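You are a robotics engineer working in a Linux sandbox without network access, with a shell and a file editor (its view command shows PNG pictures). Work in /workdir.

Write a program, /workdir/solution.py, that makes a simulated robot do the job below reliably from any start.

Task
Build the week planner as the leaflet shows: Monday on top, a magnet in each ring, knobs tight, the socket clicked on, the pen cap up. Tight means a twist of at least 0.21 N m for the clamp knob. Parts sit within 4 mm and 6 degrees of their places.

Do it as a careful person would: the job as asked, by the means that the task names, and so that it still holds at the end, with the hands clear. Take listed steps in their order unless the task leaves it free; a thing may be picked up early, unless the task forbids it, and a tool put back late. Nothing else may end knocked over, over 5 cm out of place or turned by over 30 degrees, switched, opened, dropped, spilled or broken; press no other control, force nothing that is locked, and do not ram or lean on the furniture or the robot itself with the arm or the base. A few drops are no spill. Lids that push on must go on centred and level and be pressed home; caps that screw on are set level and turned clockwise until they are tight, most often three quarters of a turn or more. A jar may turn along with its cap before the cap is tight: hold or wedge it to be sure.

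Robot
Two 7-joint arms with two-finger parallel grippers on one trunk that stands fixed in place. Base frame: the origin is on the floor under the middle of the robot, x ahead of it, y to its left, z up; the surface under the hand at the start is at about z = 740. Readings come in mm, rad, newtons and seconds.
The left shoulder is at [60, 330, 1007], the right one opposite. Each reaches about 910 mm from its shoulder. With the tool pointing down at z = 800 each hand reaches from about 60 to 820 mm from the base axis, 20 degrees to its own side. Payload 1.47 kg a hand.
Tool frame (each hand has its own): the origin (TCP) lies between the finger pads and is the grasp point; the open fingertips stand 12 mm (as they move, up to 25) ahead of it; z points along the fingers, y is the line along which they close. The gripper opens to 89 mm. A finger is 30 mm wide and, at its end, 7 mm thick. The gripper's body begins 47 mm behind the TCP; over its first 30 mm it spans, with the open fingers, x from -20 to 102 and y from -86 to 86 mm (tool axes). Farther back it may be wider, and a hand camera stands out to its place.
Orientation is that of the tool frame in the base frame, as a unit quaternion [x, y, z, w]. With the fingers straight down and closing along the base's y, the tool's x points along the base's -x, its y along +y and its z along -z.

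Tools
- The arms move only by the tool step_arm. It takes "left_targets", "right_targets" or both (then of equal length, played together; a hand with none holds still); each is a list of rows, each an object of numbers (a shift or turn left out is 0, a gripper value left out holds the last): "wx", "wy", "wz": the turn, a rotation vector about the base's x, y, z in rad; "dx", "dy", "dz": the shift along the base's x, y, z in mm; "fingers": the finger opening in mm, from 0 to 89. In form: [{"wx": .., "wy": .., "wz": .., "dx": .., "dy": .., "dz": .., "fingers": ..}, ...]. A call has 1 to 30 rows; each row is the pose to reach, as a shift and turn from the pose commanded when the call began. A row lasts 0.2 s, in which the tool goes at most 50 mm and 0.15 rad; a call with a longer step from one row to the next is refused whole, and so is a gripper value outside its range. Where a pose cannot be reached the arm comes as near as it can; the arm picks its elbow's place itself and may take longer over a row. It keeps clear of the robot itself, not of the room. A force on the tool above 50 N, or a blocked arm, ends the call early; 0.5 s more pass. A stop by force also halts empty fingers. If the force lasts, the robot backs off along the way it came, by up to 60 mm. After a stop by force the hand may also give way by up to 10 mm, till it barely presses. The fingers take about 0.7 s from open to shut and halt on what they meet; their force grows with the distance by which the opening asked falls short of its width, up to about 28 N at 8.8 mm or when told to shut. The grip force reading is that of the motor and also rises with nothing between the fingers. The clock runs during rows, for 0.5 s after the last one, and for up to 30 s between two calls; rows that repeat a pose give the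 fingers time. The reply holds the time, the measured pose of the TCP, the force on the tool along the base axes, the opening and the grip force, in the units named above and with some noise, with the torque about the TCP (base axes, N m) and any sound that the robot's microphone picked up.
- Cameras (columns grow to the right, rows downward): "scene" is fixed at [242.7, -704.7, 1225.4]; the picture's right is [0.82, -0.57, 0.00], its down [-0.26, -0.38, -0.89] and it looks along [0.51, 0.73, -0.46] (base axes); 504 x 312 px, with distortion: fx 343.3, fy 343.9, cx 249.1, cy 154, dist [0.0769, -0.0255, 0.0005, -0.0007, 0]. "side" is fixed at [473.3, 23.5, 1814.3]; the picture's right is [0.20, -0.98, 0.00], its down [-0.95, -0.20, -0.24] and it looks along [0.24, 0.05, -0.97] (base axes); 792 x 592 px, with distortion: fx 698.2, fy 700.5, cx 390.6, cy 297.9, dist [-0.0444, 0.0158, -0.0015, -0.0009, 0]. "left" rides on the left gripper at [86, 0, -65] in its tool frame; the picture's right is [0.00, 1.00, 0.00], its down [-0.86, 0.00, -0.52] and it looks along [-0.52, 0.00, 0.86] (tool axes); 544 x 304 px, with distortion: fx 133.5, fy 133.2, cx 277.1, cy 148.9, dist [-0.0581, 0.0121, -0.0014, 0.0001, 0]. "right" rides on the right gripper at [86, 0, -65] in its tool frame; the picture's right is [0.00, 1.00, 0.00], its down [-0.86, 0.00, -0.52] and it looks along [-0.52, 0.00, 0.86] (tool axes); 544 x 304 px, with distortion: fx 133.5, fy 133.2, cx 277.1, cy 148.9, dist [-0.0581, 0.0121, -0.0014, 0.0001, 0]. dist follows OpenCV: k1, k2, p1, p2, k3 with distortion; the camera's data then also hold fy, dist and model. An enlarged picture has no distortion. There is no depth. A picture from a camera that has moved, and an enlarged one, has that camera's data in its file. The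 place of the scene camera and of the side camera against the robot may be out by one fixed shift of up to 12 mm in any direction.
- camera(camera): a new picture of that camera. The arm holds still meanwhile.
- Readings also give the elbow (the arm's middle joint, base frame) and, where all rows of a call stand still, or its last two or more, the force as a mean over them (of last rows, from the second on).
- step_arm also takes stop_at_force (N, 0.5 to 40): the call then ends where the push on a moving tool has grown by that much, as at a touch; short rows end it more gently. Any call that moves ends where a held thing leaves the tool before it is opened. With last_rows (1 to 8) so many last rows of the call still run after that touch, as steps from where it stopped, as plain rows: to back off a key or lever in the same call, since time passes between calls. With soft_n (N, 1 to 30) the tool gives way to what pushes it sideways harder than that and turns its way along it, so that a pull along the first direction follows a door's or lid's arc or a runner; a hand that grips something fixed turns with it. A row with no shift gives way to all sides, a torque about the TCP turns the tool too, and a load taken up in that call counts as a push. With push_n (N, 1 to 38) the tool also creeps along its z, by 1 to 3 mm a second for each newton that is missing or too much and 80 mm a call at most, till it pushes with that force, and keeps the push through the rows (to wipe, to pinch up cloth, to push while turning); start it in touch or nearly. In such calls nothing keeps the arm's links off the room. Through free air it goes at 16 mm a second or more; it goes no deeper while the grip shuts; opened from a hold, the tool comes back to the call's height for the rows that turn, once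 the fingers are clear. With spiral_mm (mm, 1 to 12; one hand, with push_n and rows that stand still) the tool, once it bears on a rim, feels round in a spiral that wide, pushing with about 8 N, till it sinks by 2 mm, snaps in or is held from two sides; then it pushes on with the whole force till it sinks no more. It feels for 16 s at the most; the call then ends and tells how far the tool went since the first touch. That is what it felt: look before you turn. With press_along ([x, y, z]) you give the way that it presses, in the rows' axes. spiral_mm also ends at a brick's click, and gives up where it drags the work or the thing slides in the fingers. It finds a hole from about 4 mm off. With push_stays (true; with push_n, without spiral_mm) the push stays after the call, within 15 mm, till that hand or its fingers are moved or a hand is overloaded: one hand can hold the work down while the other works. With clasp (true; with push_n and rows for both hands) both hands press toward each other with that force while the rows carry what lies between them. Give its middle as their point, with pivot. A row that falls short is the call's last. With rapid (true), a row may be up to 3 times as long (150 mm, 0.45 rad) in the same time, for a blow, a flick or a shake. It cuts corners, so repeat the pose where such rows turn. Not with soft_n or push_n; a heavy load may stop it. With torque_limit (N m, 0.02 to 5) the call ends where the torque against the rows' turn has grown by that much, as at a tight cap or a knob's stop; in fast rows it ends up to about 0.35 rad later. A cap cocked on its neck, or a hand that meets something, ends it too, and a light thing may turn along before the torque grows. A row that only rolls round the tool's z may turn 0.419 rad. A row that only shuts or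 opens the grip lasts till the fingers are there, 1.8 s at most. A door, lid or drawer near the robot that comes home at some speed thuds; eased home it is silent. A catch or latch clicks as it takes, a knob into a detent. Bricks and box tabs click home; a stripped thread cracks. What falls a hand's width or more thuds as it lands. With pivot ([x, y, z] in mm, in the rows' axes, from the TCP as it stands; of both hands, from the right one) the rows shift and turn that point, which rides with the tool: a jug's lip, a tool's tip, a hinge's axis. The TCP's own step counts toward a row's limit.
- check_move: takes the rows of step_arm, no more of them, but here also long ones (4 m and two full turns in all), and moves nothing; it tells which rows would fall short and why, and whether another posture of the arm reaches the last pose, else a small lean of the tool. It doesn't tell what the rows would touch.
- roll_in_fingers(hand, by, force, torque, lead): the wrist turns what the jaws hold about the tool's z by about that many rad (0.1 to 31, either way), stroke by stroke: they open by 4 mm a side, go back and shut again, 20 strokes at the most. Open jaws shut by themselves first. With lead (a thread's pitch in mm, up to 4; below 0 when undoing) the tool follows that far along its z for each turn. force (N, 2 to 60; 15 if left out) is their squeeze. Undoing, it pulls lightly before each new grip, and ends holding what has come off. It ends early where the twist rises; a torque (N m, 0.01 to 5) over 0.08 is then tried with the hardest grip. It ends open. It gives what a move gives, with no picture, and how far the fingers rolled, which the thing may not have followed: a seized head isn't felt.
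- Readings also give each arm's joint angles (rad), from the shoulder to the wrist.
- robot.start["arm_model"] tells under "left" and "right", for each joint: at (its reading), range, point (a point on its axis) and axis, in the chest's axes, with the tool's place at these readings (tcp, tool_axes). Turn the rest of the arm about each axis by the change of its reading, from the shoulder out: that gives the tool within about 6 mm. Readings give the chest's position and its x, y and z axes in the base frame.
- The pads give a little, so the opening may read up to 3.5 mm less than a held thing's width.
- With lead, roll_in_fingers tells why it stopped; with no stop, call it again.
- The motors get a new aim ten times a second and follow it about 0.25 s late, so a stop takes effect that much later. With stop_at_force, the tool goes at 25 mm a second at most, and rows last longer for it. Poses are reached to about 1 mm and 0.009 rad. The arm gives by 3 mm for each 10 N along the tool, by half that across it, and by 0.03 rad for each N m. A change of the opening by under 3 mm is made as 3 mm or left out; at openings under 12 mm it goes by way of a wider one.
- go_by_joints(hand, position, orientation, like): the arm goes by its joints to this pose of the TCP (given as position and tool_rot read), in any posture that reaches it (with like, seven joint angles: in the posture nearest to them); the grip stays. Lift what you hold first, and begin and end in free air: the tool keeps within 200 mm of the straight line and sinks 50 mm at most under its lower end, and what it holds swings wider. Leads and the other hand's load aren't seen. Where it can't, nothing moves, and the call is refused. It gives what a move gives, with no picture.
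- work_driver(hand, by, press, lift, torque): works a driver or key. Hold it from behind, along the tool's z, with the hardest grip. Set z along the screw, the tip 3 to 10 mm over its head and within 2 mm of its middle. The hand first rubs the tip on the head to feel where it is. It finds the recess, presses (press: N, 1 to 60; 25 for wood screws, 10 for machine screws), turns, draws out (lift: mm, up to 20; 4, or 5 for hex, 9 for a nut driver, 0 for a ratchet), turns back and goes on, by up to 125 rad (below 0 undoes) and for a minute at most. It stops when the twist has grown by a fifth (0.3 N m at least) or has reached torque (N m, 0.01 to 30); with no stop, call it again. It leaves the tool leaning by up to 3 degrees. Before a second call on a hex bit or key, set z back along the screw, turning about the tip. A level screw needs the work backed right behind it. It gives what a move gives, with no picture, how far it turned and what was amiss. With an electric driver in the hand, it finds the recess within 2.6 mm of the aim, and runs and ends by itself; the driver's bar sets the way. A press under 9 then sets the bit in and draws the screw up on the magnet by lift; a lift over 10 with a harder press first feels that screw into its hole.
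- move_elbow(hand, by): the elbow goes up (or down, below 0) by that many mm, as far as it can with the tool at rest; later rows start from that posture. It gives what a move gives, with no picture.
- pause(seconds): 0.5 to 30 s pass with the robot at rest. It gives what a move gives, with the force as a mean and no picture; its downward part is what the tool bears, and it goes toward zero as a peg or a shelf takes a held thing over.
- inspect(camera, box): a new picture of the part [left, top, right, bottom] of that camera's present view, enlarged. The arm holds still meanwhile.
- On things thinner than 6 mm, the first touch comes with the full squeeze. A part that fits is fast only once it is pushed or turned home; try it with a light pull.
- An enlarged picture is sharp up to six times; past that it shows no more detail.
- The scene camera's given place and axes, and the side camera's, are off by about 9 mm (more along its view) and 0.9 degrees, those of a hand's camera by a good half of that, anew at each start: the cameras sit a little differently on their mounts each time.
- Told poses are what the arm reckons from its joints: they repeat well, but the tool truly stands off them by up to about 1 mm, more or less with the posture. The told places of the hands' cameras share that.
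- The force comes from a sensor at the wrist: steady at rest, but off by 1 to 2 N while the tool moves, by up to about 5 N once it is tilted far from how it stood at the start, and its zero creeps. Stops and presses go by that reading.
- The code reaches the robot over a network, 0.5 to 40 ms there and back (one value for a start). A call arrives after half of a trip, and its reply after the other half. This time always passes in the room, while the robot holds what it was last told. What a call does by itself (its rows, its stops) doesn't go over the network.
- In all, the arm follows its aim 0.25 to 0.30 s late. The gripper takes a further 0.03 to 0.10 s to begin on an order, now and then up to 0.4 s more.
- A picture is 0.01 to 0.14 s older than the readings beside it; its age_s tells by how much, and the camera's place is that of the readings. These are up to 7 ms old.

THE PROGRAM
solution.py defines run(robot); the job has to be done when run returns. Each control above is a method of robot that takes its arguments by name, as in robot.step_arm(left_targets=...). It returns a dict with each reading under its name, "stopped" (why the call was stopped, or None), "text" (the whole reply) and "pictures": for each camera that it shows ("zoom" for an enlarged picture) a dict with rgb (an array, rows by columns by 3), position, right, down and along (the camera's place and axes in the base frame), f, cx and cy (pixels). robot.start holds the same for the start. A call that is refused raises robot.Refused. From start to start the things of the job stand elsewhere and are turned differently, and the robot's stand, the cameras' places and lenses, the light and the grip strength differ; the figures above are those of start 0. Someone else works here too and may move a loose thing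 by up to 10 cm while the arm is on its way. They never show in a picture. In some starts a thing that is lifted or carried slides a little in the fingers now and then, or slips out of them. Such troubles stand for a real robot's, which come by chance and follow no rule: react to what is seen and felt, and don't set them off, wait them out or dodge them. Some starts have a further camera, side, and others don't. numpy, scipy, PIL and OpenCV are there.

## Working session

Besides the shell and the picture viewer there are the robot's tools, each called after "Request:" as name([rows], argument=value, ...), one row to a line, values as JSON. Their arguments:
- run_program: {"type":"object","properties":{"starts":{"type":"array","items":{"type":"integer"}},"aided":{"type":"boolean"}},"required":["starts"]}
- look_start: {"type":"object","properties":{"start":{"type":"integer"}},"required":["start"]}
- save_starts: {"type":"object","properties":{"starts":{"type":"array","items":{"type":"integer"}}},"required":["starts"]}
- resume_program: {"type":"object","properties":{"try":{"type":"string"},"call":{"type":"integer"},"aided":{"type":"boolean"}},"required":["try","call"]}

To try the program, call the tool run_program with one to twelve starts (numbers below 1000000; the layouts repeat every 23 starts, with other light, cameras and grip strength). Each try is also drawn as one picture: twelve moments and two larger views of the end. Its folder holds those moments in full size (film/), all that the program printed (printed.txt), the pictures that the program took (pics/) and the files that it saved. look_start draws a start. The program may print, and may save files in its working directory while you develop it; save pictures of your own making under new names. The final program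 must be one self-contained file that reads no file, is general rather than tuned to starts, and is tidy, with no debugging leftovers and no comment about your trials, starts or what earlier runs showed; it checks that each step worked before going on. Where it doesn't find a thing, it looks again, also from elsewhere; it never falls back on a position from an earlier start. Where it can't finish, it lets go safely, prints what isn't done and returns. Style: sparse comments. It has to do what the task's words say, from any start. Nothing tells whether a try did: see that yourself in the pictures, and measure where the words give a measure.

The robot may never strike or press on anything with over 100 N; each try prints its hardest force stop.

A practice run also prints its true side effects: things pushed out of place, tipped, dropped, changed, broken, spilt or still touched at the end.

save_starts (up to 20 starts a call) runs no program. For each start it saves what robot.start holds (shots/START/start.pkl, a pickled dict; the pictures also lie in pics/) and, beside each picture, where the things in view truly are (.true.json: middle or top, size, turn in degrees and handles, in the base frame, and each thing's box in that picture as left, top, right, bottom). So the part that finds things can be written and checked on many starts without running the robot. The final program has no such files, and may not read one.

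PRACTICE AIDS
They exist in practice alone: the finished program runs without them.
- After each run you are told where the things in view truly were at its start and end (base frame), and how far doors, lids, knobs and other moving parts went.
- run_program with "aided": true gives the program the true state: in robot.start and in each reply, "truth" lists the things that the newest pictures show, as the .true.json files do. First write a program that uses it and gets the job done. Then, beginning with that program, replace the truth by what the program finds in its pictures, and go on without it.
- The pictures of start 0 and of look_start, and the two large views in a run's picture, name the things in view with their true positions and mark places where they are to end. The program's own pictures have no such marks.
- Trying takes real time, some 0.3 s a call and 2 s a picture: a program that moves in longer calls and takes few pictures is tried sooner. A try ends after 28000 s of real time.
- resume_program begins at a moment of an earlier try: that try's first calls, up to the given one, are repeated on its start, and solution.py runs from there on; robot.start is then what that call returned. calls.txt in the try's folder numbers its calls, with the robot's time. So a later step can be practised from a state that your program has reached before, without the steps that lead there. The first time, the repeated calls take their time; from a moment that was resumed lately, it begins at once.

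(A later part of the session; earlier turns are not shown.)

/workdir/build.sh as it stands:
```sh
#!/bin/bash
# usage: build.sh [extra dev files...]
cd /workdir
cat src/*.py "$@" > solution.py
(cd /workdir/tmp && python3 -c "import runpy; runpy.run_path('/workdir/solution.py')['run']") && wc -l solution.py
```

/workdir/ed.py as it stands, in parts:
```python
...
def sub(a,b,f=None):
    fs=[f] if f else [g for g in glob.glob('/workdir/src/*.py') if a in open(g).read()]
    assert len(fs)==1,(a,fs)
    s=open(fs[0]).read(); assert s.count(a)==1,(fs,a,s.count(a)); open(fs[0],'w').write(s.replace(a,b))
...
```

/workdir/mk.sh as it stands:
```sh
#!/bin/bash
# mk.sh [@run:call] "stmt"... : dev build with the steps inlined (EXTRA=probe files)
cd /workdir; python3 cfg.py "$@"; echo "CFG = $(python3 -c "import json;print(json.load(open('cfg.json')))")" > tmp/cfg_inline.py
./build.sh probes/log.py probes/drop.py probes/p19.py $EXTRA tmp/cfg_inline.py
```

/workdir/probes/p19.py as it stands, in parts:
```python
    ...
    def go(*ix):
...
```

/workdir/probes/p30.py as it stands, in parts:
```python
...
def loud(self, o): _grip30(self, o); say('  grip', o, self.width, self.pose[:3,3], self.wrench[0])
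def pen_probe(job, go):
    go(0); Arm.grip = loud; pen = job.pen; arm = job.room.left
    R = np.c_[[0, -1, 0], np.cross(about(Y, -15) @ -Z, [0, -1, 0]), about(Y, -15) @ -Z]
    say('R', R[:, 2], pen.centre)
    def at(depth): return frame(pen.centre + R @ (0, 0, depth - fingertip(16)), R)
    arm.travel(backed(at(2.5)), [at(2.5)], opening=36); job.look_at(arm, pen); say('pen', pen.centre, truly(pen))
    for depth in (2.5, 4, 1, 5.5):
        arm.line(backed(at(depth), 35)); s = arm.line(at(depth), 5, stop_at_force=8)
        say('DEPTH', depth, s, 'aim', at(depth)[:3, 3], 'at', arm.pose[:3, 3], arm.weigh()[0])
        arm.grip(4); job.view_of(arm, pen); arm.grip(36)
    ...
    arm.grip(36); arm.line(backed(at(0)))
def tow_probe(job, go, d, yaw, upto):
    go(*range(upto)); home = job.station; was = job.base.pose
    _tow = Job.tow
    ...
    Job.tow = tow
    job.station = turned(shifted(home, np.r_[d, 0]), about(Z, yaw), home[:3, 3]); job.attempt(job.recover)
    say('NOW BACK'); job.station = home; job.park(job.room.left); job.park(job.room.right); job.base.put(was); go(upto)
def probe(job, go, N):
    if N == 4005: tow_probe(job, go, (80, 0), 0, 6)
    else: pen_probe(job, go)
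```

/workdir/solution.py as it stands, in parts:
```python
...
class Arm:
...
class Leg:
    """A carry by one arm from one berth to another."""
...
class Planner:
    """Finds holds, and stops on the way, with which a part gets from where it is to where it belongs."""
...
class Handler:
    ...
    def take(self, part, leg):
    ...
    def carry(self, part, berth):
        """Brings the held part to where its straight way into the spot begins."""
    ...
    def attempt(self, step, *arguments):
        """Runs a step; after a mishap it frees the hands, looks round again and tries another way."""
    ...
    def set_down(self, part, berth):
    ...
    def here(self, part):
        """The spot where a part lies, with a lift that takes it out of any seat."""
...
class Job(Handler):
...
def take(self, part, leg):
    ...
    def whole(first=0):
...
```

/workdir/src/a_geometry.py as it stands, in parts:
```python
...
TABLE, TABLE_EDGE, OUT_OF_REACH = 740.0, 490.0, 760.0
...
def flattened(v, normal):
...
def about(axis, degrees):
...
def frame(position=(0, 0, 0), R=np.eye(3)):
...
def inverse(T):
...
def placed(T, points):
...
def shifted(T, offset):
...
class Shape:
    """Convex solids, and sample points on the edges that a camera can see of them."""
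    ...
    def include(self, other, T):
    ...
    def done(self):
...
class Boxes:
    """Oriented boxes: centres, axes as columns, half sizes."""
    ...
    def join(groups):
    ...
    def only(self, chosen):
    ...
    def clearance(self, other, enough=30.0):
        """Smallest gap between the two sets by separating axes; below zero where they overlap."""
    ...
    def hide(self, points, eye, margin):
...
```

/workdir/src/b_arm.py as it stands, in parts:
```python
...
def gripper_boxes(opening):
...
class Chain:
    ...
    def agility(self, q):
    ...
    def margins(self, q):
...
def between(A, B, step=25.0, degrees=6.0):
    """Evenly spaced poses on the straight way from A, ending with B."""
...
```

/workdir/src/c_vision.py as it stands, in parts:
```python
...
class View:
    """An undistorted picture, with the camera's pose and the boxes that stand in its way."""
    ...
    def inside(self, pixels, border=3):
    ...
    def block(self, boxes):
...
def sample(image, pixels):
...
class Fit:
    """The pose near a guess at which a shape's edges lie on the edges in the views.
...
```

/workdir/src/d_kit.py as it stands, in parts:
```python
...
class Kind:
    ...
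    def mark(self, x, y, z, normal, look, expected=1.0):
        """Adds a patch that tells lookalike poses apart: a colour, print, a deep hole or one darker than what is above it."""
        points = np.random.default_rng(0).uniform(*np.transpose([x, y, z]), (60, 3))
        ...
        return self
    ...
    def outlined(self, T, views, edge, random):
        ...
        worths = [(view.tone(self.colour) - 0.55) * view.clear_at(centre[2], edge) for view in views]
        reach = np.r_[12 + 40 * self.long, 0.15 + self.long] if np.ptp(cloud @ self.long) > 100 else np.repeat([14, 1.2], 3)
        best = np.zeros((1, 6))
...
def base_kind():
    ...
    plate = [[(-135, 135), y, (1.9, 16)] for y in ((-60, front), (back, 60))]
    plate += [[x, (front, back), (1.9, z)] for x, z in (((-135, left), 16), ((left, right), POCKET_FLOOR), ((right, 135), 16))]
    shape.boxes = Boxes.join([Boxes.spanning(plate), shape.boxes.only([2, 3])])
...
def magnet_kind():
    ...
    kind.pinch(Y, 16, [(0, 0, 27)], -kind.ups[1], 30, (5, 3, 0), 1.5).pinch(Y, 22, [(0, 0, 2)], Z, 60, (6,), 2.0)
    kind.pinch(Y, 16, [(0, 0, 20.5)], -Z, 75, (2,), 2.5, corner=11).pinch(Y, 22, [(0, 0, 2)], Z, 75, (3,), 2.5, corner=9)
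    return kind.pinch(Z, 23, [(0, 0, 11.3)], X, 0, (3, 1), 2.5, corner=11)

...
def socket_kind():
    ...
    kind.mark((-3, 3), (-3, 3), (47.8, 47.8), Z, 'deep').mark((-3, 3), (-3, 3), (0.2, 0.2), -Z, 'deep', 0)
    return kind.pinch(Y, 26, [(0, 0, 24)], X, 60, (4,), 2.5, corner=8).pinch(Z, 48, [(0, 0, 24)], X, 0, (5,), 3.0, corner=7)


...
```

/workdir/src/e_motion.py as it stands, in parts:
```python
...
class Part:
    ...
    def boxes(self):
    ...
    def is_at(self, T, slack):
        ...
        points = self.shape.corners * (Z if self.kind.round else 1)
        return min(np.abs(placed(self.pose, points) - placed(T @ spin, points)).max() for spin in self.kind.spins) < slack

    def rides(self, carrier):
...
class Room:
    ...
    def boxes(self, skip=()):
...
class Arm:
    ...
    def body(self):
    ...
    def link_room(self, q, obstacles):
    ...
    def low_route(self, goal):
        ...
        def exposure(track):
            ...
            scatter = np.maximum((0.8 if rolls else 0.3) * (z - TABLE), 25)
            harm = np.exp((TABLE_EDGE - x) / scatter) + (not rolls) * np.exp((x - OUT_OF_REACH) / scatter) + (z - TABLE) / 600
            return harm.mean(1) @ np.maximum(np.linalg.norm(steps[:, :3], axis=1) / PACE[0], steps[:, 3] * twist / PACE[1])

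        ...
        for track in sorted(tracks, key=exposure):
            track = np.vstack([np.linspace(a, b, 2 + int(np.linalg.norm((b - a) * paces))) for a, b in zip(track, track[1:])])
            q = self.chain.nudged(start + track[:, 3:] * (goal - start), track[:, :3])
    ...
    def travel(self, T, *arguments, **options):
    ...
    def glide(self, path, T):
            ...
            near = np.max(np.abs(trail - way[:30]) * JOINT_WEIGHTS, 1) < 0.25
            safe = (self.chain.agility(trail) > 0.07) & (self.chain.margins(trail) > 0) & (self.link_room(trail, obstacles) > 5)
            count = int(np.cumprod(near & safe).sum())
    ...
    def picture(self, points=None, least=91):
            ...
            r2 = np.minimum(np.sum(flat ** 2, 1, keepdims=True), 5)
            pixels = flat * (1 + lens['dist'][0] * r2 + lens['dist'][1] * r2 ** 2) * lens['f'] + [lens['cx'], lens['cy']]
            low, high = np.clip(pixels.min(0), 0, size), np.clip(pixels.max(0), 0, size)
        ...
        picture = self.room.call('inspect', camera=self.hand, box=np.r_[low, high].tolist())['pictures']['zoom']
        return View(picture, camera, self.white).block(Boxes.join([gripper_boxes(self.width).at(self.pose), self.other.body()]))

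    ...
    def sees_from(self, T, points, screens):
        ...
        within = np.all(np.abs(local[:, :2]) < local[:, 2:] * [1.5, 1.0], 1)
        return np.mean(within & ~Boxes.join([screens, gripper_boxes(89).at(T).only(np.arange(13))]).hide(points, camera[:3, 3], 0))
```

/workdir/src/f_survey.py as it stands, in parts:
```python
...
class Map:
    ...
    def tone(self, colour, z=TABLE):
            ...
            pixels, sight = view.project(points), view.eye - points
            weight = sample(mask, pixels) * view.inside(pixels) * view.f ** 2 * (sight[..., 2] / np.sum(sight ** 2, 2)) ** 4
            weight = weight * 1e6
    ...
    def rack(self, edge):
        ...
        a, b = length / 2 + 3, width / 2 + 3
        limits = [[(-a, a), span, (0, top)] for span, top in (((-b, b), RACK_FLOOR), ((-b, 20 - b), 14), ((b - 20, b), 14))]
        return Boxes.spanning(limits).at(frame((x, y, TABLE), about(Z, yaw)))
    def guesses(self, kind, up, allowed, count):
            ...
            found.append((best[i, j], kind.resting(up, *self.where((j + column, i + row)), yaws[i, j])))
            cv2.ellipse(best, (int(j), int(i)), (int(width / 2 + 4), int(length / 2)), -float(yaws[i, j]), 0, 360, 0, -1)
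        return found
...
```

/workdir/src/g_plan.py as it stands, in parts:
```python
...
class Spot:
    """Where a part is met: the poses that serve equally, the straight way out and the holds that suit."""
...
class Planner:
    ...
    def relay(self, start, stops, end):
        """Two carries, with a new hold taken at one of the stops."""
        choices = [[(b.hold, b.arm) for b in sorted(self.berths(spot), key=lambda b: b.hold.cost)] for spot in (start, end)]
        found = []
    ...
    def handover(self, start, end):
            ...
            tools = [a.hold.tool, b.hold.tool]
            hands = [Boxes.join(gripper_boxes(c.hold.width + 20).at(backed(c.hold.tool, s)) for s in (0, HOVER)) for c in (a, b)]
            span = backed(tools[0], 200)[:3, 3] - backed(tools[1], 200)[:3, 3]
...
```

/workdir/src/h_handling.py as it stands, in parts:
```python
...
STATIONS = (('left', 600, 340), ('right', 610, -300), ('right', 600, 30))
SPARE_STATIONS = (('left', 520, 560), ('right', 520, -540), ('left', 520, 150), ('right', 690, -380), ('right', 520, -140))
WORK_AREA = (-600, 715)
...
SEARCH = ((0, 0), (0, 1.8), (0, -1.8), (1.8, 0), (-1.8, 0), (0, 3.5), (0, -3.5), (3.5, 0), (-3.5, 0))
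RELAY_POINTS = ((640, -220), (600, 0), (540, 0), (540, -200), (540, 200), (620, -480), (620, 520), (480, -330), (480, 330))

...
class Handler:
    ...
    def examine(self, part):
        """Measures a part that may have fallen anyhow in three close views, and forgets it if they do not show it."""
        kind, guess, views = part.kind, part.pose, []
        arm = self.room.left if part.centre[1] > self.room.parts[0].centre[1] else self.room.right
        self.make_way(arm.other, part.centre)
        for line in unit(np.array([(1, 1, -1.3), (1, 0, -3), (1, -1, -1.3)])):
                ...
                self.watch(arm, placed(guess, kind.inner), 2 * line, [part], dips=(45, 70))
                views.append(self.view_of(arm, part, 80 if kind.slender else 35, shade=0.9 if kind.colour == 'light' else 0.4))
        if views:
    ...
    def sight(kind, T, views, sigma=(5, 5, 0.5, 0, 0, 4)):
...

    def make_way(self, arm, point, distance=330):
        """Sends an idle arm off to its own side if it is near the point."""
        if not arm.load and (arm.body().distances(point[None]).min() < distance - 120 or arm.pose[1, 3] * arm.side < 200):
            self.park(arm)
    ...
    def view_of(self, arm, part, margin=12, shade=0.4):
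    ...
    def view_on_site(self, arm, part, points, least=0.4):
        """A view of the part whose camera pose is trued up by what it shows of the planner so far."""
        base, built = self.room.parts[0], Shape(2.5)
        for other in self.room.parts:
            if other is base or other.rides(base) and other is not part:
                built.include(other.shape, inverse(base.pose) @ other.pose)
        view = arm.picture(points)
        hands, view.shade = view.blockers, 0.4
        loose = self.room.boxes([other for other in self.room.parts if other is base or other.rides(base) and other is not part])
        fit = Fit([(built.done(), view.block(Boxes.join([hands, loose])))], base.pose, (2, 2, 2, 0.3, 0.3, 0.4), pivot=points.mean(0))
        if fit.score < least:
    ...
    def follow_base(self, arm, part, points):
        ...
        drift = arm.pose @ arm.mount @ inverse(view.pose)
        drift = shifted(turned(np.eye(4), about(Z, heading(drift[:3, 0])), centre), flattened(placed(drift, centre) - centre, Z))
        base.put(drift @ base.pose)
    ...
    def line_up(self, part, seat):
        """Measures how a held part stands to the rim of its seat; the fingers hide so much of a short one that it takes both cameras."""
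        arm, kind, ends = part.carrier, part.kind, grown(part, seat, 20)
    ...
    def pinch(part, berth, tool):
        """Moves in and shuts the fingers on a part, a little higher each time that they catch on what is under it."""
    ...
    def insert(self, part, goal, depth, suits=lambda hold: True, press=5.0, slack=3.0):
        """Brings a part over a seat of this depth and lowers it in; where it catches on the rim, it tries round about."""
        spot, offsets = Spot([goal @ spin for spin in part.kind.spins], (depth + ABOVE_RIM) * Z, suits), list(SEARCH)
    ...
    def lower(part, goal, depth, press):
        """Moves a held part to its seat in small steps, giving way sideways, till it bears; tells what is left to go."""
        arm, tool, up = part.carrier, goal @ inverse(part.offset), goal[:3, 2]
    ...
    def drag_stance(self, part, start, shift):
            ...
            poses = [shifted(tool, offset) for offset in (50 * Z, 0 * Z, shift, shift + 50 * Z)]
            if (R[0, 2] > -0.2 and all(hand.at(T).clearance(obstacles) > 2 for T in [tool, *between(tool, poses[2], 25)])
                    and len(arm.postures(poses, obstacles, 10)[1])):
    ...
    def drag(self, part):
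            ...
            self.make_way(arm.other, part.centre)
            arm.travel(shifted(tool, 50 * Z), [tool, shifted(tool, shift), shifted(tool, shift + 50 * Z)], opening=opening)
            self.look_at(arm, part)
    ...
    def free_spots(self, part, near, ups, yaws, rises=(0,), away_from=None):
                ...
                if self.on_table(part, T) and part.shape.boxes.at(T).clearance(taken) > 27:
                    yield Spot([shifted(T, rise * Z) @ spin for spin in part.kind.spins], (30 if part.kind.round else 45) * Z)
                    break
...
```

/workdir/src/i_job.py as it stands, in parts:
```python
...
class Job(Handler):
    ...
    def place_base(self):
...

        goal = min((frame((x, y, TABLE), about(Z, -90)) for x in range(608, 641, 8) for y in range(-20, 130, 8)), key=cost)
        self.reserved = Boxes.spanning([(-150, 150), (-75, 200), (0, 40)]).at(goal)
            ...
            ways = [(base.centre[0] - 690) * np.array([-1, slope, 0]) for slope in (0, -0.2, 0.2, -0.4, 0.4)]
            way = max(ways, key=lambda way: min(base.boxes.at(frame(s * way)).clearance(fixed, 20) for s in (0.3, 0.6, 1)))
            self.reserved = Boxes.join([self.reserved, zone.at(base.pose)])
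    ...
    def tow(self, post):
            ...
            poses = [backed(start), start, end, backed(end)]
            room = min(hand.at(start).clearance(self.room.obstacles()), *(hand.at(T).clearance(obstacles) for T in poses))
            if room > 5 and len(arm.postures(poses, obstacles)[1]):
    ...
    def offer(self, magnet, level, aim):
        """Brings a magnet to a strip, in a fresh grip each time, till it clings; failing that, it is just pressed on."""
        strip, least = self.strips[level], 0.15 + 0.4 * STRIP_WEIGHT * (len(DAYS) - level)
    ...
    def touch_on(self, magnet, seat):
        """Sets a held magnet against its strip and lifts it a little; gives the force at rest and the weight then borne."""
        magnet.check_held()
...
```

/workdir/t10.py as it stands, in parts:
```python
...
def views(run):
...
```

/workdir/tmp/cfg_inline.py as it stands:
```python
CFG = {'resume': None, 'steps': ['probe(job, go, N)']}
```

```bash
cd /workdir && cat src/*.py > tmp/before.py && cat > tmp/e3.py <<'EOF'
from ed import *
import glob
def brk(marker):
    """break the (long) line before marker, aligned to the innermost open bracket"""
    hits=[]
    for f in sorted(glob.glob('src/*.py')):
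        L=open(f).read().split('\n')
        for i,l in enumerate(L):
            if len(l)>120 and marker in l: hits.append((f,L,i))
    assert len(hits)==1,(marker,len(hits))
    f,L,i=hits[0]; l=L[i]; k=l.index(marker); st=[]
    for j,c in enumerate(l[:k]):
        if c in '([{': st.append(j)
        elif c in ')]}': st.pop()
    assert st,marker
    L[i]=l[:k].rstrip()+'\n'+' '*(st[-1]+1)+l[k:]
    open(f,'w').write('\n'.join(L))
sub('"""Adds a patch that tells lookalike poses apart: a colour, print, a deep hole or one darker than what is above it."""','"""Adds a patch that tells lookalike poses apart: a colour, print, a deep hole or a darker stretch."""')
sub('"""Measures how a held part stands to the rim of its seat; the fingers hide so much of a short one that it takes both cameras."""','"""Measures how a held part stands to the rim of its seat; a short one takes both cameras."""')
sub('"""Brings a part over a seat of this depth and lowers it in; where it catches on the rim, it tries round about."""','"""Brings a part over a seat of this depth and lowers it in, trying round about if it catches on the rim."""')
sub('"""Moves a held part to its seat in small steps, giving way sideways, till it bears; tells what is left to go."""','"""Lowers a held part in small steps, giving way sideways, till it bears; tells what is left to go."""')
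sub('"""Brings a magnet to a strip, in a fresh grip each time, till it clings; failing that, it is just pressed on."""','"""Brings a magnet to a strip, in a fresh grip each time, till it clings; failing that, it is pressed on."""')
sub('"""Sets a held magnet against its strip and lifts it a little; gives the force at rest and the weight then borne."""','"""Sets a held magnet on its strip and lifts it a little; gives the force at rest and the weight borne."""')
sub("        reach = np.r_[12 + 40 * self.long, 0.15 + self.long] if np.ptp(cloud @ self.long) > 100 else np.repeat([14, 1.2], 3)","        reach = (np.r_[12 + 40 * self.long, 0.15 + self.long] if np.ptp(cloud @ self.long) > 100 else np.repeat([14, 1.2], 3))"); brk("else np.repeat([14")
brk("for x, z in (((-135")
sub("(2,), 2.5, corner=11).pinch(Y, 22","(2,), 2.5, corner=11)\n    kind.pinch(Y, 22")
sub("    return kind.pinch(Y, 26, [(0, 0, 24)], X, 60, (4,), 2.5, corner=8).pinch(Z, 48","    kind.pinch(Y, 26, [(0, 0, 24)], X, 60, (4,), 2.5, corner=8)\n    return kind.pinch(Z, 48")
sub("        return min(np.abs(placed(self.pose, points) - placed(T @ spin, points)).max() for spin in self.kind.spins) < slack","        return any(np.abs(placed(self.pose, points) - placed(T @ spin, points)).max() < slack for spin in self.kind.spins)"); brk("for spin in self.kind.spins)")
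sub("harm = np.exp((TABLE_EDGE - x) / scatter) + (not rolls) * np.exp((x - OUT_OF_REACH) / scatter) + (z - TABLE) / 600","harm = (np.exp((TABLE_EDGE - x) / scatter) + (not rolls) * np.exp((x - OUT_OF_REACH) / scatter) + (z - TABLE) / 600)"); brk("+ (z - TABLE) / 600")
brk("steps[:, 3] * twist"); brk("for a, b in zip(track, track[1:])")
sub("safe = (self.chain.agility(trail) > 0.07) & (self.chain.margins(trail) > 0) & (self.link_room(trail, obstacles) > 5)","safe = ((self.chain.agility(trail) > 0.07) & (self.chain.margins(trail) > 0) & (self.link_room(trail, obstacles) > 5))"); brk("& (self.link_room(trail")
sub("pixels = flat * (1 + lens['dist'][0] * r2 + lens['dist'][1] * r2 ** 2) * lens['f'] + [lens['cx'], lens['cy']]","scale = lens['f'] * (1 + lens['dist'][0] * r2 + lens['dist'][1] * r2 ** 2)\n            pixels = flat * scale + [lens['cx'], lens['cy']]")
sub("        return View(picture, camera, self.white).block(Boxes.join([gripper_boxes(self.width).at(self.pose), self.other.body()]))","        hands = Boxes.join([gripper_boxes(self.width).at(self.pose), self.other.body()])\n        return View(picture, camera, self.white).block(hands)")
sub("        return np.mean(within & ~Boxes.join([screens, gripper_boxes(89).at(T).only(np.arange(13))]).hide(points, camera[:3, 3], 0))","        screens = Boxes.join([screens, gripper_boxes(89).at(T).only(np.arange(13))])\n        return np.mean(within & ~screens.hide(points, camera[:3, 3], 0))")
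sub("weight = sample(mask, pixels) * view.inside(pixels) * view.f ** 2 * (sight[..., 2] / np.sum(sight ** 2, 2)) ** 4","weight = (sample(mask, pixels) * view.inside(pixels) * view.f ** 2 * (sight[..., 2] / np.sum(sight ** 2, 2)) ** 4)"); brk("* (sight[..., 2] /")
brk("for span, top in (((-b"); brk("-float(yaws[i, j])"); brk("for spot in (start, end)"); brk("for c in (a, b)")
brk("('right', 690, -380)"); brk("(620, -480)")
sub("                views.append(self.view_of(arm, part, 80 if kind.slender else 35, shade=0.9 if kind.colour == 'light' else 0.4))","                views.append(self.view_of(arm, part, margin, shade))")
sub("        kind, guess, views = part.kind, part.pose, []\n","        kind, guess, views = part.kind, part.pose, []\n        margin, shade = 80 if kind.slender else 35, 0.9 if kind.colour == 'light' else 0.4\n")
sub("    def make_way(self, arm, point, distance=330):","    def make_way(self, arm, point):"); sub(".min() < distance - 120 or",".min() < 210 or")
sub("""        base, built = self.room.parts[0], Shape(2.5)
        for other in self.room.parts:
            if other is base or other.rides(base) and other is not part:
                built.include(other.shape, inverse(base.pose) @ other.pose)
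""","""        base, built = self.room.parts[0], Shape(2.5)
        members = [other for other in self.room.parts if other is base or other.rides(base) and other is not part]
        for member in members:
            built.include(member.shape, inverse(base.pose) @ member.pose)
""")
sub("""        loose = self.room.boxes([other for other in self.room.parts if other is base or other.rides(base) and other is not part])
        fit = Fit([(built.done(), view.block(Boxes.join([hands, loose])))], base.pose,""","""        view.block(Boxes.join([hands, self.room.boxes(members)]))
        fit = Fit([(built.done(), view)], base.pose,""")
brk("flattened(placed(drift, centre)")
sub("            if (R[0, 2] > -0.2 and all(hand.at(T).clearance(obstacles) > 2 for T in [tool, *between(tool, poses[2], 25)])","            way = [tool, *between(tool, poses[2], 25)]\n            if (R[0, 2] > -0.2 and all(hand.at(T).clearance(obstacles) > 2 for T in way)")
sub("            arm.travel(shifted(tool, 50 * Z), [tool, shifted(tool, shift), shifted(tool, shift + 50 * Z)], opening=opening)","            then = [tool, shifted(tool, shift), shifted(tool, shift + 50 * Z)]\n            arm.travel(shifted(tool, 50 * Z), then, opening=opening)")
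sub("                    yield Spot([shifted(T, rise * Z) @ spin for spin in part.kind.spins], (30 if part.kind.round else 45) * Z)","                    poses = [shifted(T, rise * Z) @ spin for spin in part.kind.spins]\n                    yield Spot(poses, (30 if part.kind.round else 45) * Z)")
sub("        goal = min((frame((x, y, TABLE), about(Z, -90)) for x in range(608, 641, 8) for y in range(-20, 130, 8)), key=cost)","        places = itertools.product(range(608, 641, 8), range(-20, 130, 8), [TABLE])\n        goal = min((frame(place, about(Z, -90)) for place in places), key=cost)")
brk("for s in (0.3, 0.6, 1)))"); brk("*(hand.at(T).clearance(obstacles) for T in poses))")
EOF
python3 -c "import sys; sys.path.insert(0,'.'); exec(open('tmp/e3.py').read())"; grep -n -A5 "def block" src/c_vision.py; grep -n "make_way(" src/*.py | grep -E ", [0-9]+\)$" ; sed -n 1,16p src/c_vision.py; awk 'length>120{print FILENAME":"FNR": "$0}' src/*.py
```

```text
68:    def block(self, boxes):
69-        self.blockers = boxes.only(boxes.distances(self.eye[None])[:, 0] > 25)
70-        return self
71-
72-    def values(self, image, points):
73-        return sample(image, self.project(points)[None])[0]


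# ---------------------------------------------------------------- pictures

# Hue and its tolerance in degrees, then the ranges of saturation and of brightness against the table's.
COLOURS = {
    'red': (0, 14, 0.45, 2, 0.35, 3), 'orange': (29, 10, 0.38, 2, 0.6, 3), 'yellow': (53, 9, 0.36, 2, 0.6, 3),
    'green': (113, 22, 0.235, 0.65, 0.7, 3), 'teal': (176, 13, 0.40, 2, 0.3, 3), 'blue': (208, 14, 0.22, 0.75, 0.8, 3),
    'navy': (220, 20, 0.19, 0.8, 0.12, 1.1), 'purple': (274, 18, 0.35, 2, 0.35, 3), 'pink': (341, 14, 0.18, 0.55, 0.6, 3),
    'wood': (38, 24, 0.08, 0.32, 0.5, 1.8), 'table': (123, 38, 0.05, 0.26, 0.3, 1.9),
    'dark': (None, 0, -1, 0.3, -1, 0.92), 'light': (None, 0, -1, 0.15, 0.8, 9), 'grey': (None, 0, -1, 0.3, -1, 9),
}
TABLE_COLOUR = np.array([0.87, 1.0, 0.88])


def colour_match(image, colour, shade=1.0):
src/c_vision.py:9:     'navy': (220, 20, 0.19, 0.8, 0.12, 1.1), 'purple': (274, 18, 0.35, 2, 0.35, 3), 'pink': (341, 14, 0.18, 0.55, 0.6, 3),
src/d_kit.py:110:             if seen.mean() > 0.7 and (normal is None or sight @ T[:3, :3] @ normal > (0.85 if look == 'deep' else 0.45)):
```

```bash
cd /workdir && cat > tmp/e4.py <<'EOF'
from ed import *
sub(" 'pink': (341, 14, 0.18, 0.55, 0.6, 3),\n    'wood': (38, 24, 0.08, 0.32, 0.5, 1.8), 'table': (123, 38, 0.05, 0.26, 0.3, 1.9),\n    'dark': (None, 0, -1, 0.3, -1, 0.92), 'light'",
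    "\n    'pink': (341, 14, 0.18, 0.55, 0.6, 3), 'wood': (38, 24, 0.08, 0.32, 0.5, 1.8),\n    'table': (123, 38, 0.05, 0.26, 0.3, 1.9), 'dark': (None, 0, -1, 0.3, -1, 0.92),\n    'light'")
sub("            if seen.mean() > 0.7 and (normal is None or sight @ T[:3, :3] @ normal > (0.85 if look == 'deep' else 0.45)):",
    "            facing = normal is None or sight @ T[:3, :3] @ normal > (0.85 if look == 'deep' else 0.45)\n            if facing and seen.mean() > 0.7:")
EOF
python3 -c "import sys; sys.path.insert(0,'.'); exec(open('tmp/e4.py').read())"; sed -n 100,122p src/d_kit.py; python3 - <<'EOF'
s=open('/workdir/probes/p30.py').read()
a=s.index('def pen_probe'); b=s.index('def tow_probe')
s=s[:a]+'''def pen_probe(job, go):
    go(0); Arm.grip = loud; pen = job.pen
    berths = sorted(Planner(job.room, pen).berths(job.here(pen)), key=lambda b: b.cost + b.hold.cost)
    b = next(b for b in berths if abs((b.pose @ b.grasp)[0, 2] - 0.26) < 0.03)
    job.take(pen, Leg(b, b)); job.carry(pen, b); job.set_down(pen, b)
'''+s[b:]
s=s.replace('job.attempt(job.recover)','Handler.attempt(job, job.recover)').replace("    else: pen_probe(job, go)","    elif N == 13: pen_probe(job, go)\n    else: whole()").replace('def probe(job, go, N)','def probe(job, go, N, whole)')
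open('/workdir/probes/p30.py','w').write(s)
EOF
./build.sh && cat c2.sh && (python3 -m pyflakes solution.py 2>&1 | head -5); time ./c2.sh 901 902; tail -5 tmp/ch/all | cut -c1-250
```

```text
    def mismatch(self, T, views):
        """How badly the marks in sight agree with this pose, and how many of them are in sight."""
        errors = []
        for (points, normal, look, expected), view in itertools.product(self.marks, views):
            points = placed(T, points)
            sight = unit(view.eye - points[0])
            if normal is None:
                points = points + self.shape.high[0] * unit(sight - T[:3, 2] * (sight @ T[:3, 2]))
            seen = view.sees(points)
            facing = normal is None or sight @ T[:3, :3] @ normal > (0.85 if look == 'deep' else 0.45)
            if facing and seen.mean() > 0.7:
                light, above = (view.values(view.image, points[seen] + rise * T[:3, 2]).sum(1) for rise in (0, 6))
                if look == 'print':
                    value = np.clip((np.abs(np.diff(light)).mean() / (light.mean() + 20) - 0.04) / 0.08, 0, 1)
                elif look == 'darker':
                    value = np.mean(light < 0.75 * above)
                elif look == 'deep':
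                    rim = view.values(view.image, points.mean(0) + circle(11, 0) @ T[:3, :3].T).sum(1)
                    value = np.mean(light < 0.46 * np.median(rim))
                else:
                    value = view.values(view.tone(look), points[seen]).mean()
                errors.append(abs(value - expected))
2471 solution.py
#!/bin/bash
# c2.sh SEED.. : verbose logs in tmp/ch/SEED, last lines in tmp/ch/all
export OMP_NUM_THREADS=1 OPENBLAS_NUM_THREADS=1; cd /workdir; : > tmp/ch/all
printf '%s\n' "$@" | xargs -P ${P:-2} -I{} sh -c 'timeout 500 python3 -u chaos.py {} v > tmp/ch/{} 2>&1 || echo {} timeout >> tmp/ch/{}; tail -1 tmp/ch/{} >> tmp/ch/all'
python3.13: No module named pyflakes
902 OK 577 75s
901 OK nolow:14 nolow:23 678 95s
real	1m35.980s
user	2m50.348s
sys	0m0.306s
```

```bash
cd /workdir && cp -r src bak/src_17b && EXTRA=probes/p30.py ./mk.sh "probe(job, go, N, whole)"
```

```text
2769 solution.py
```

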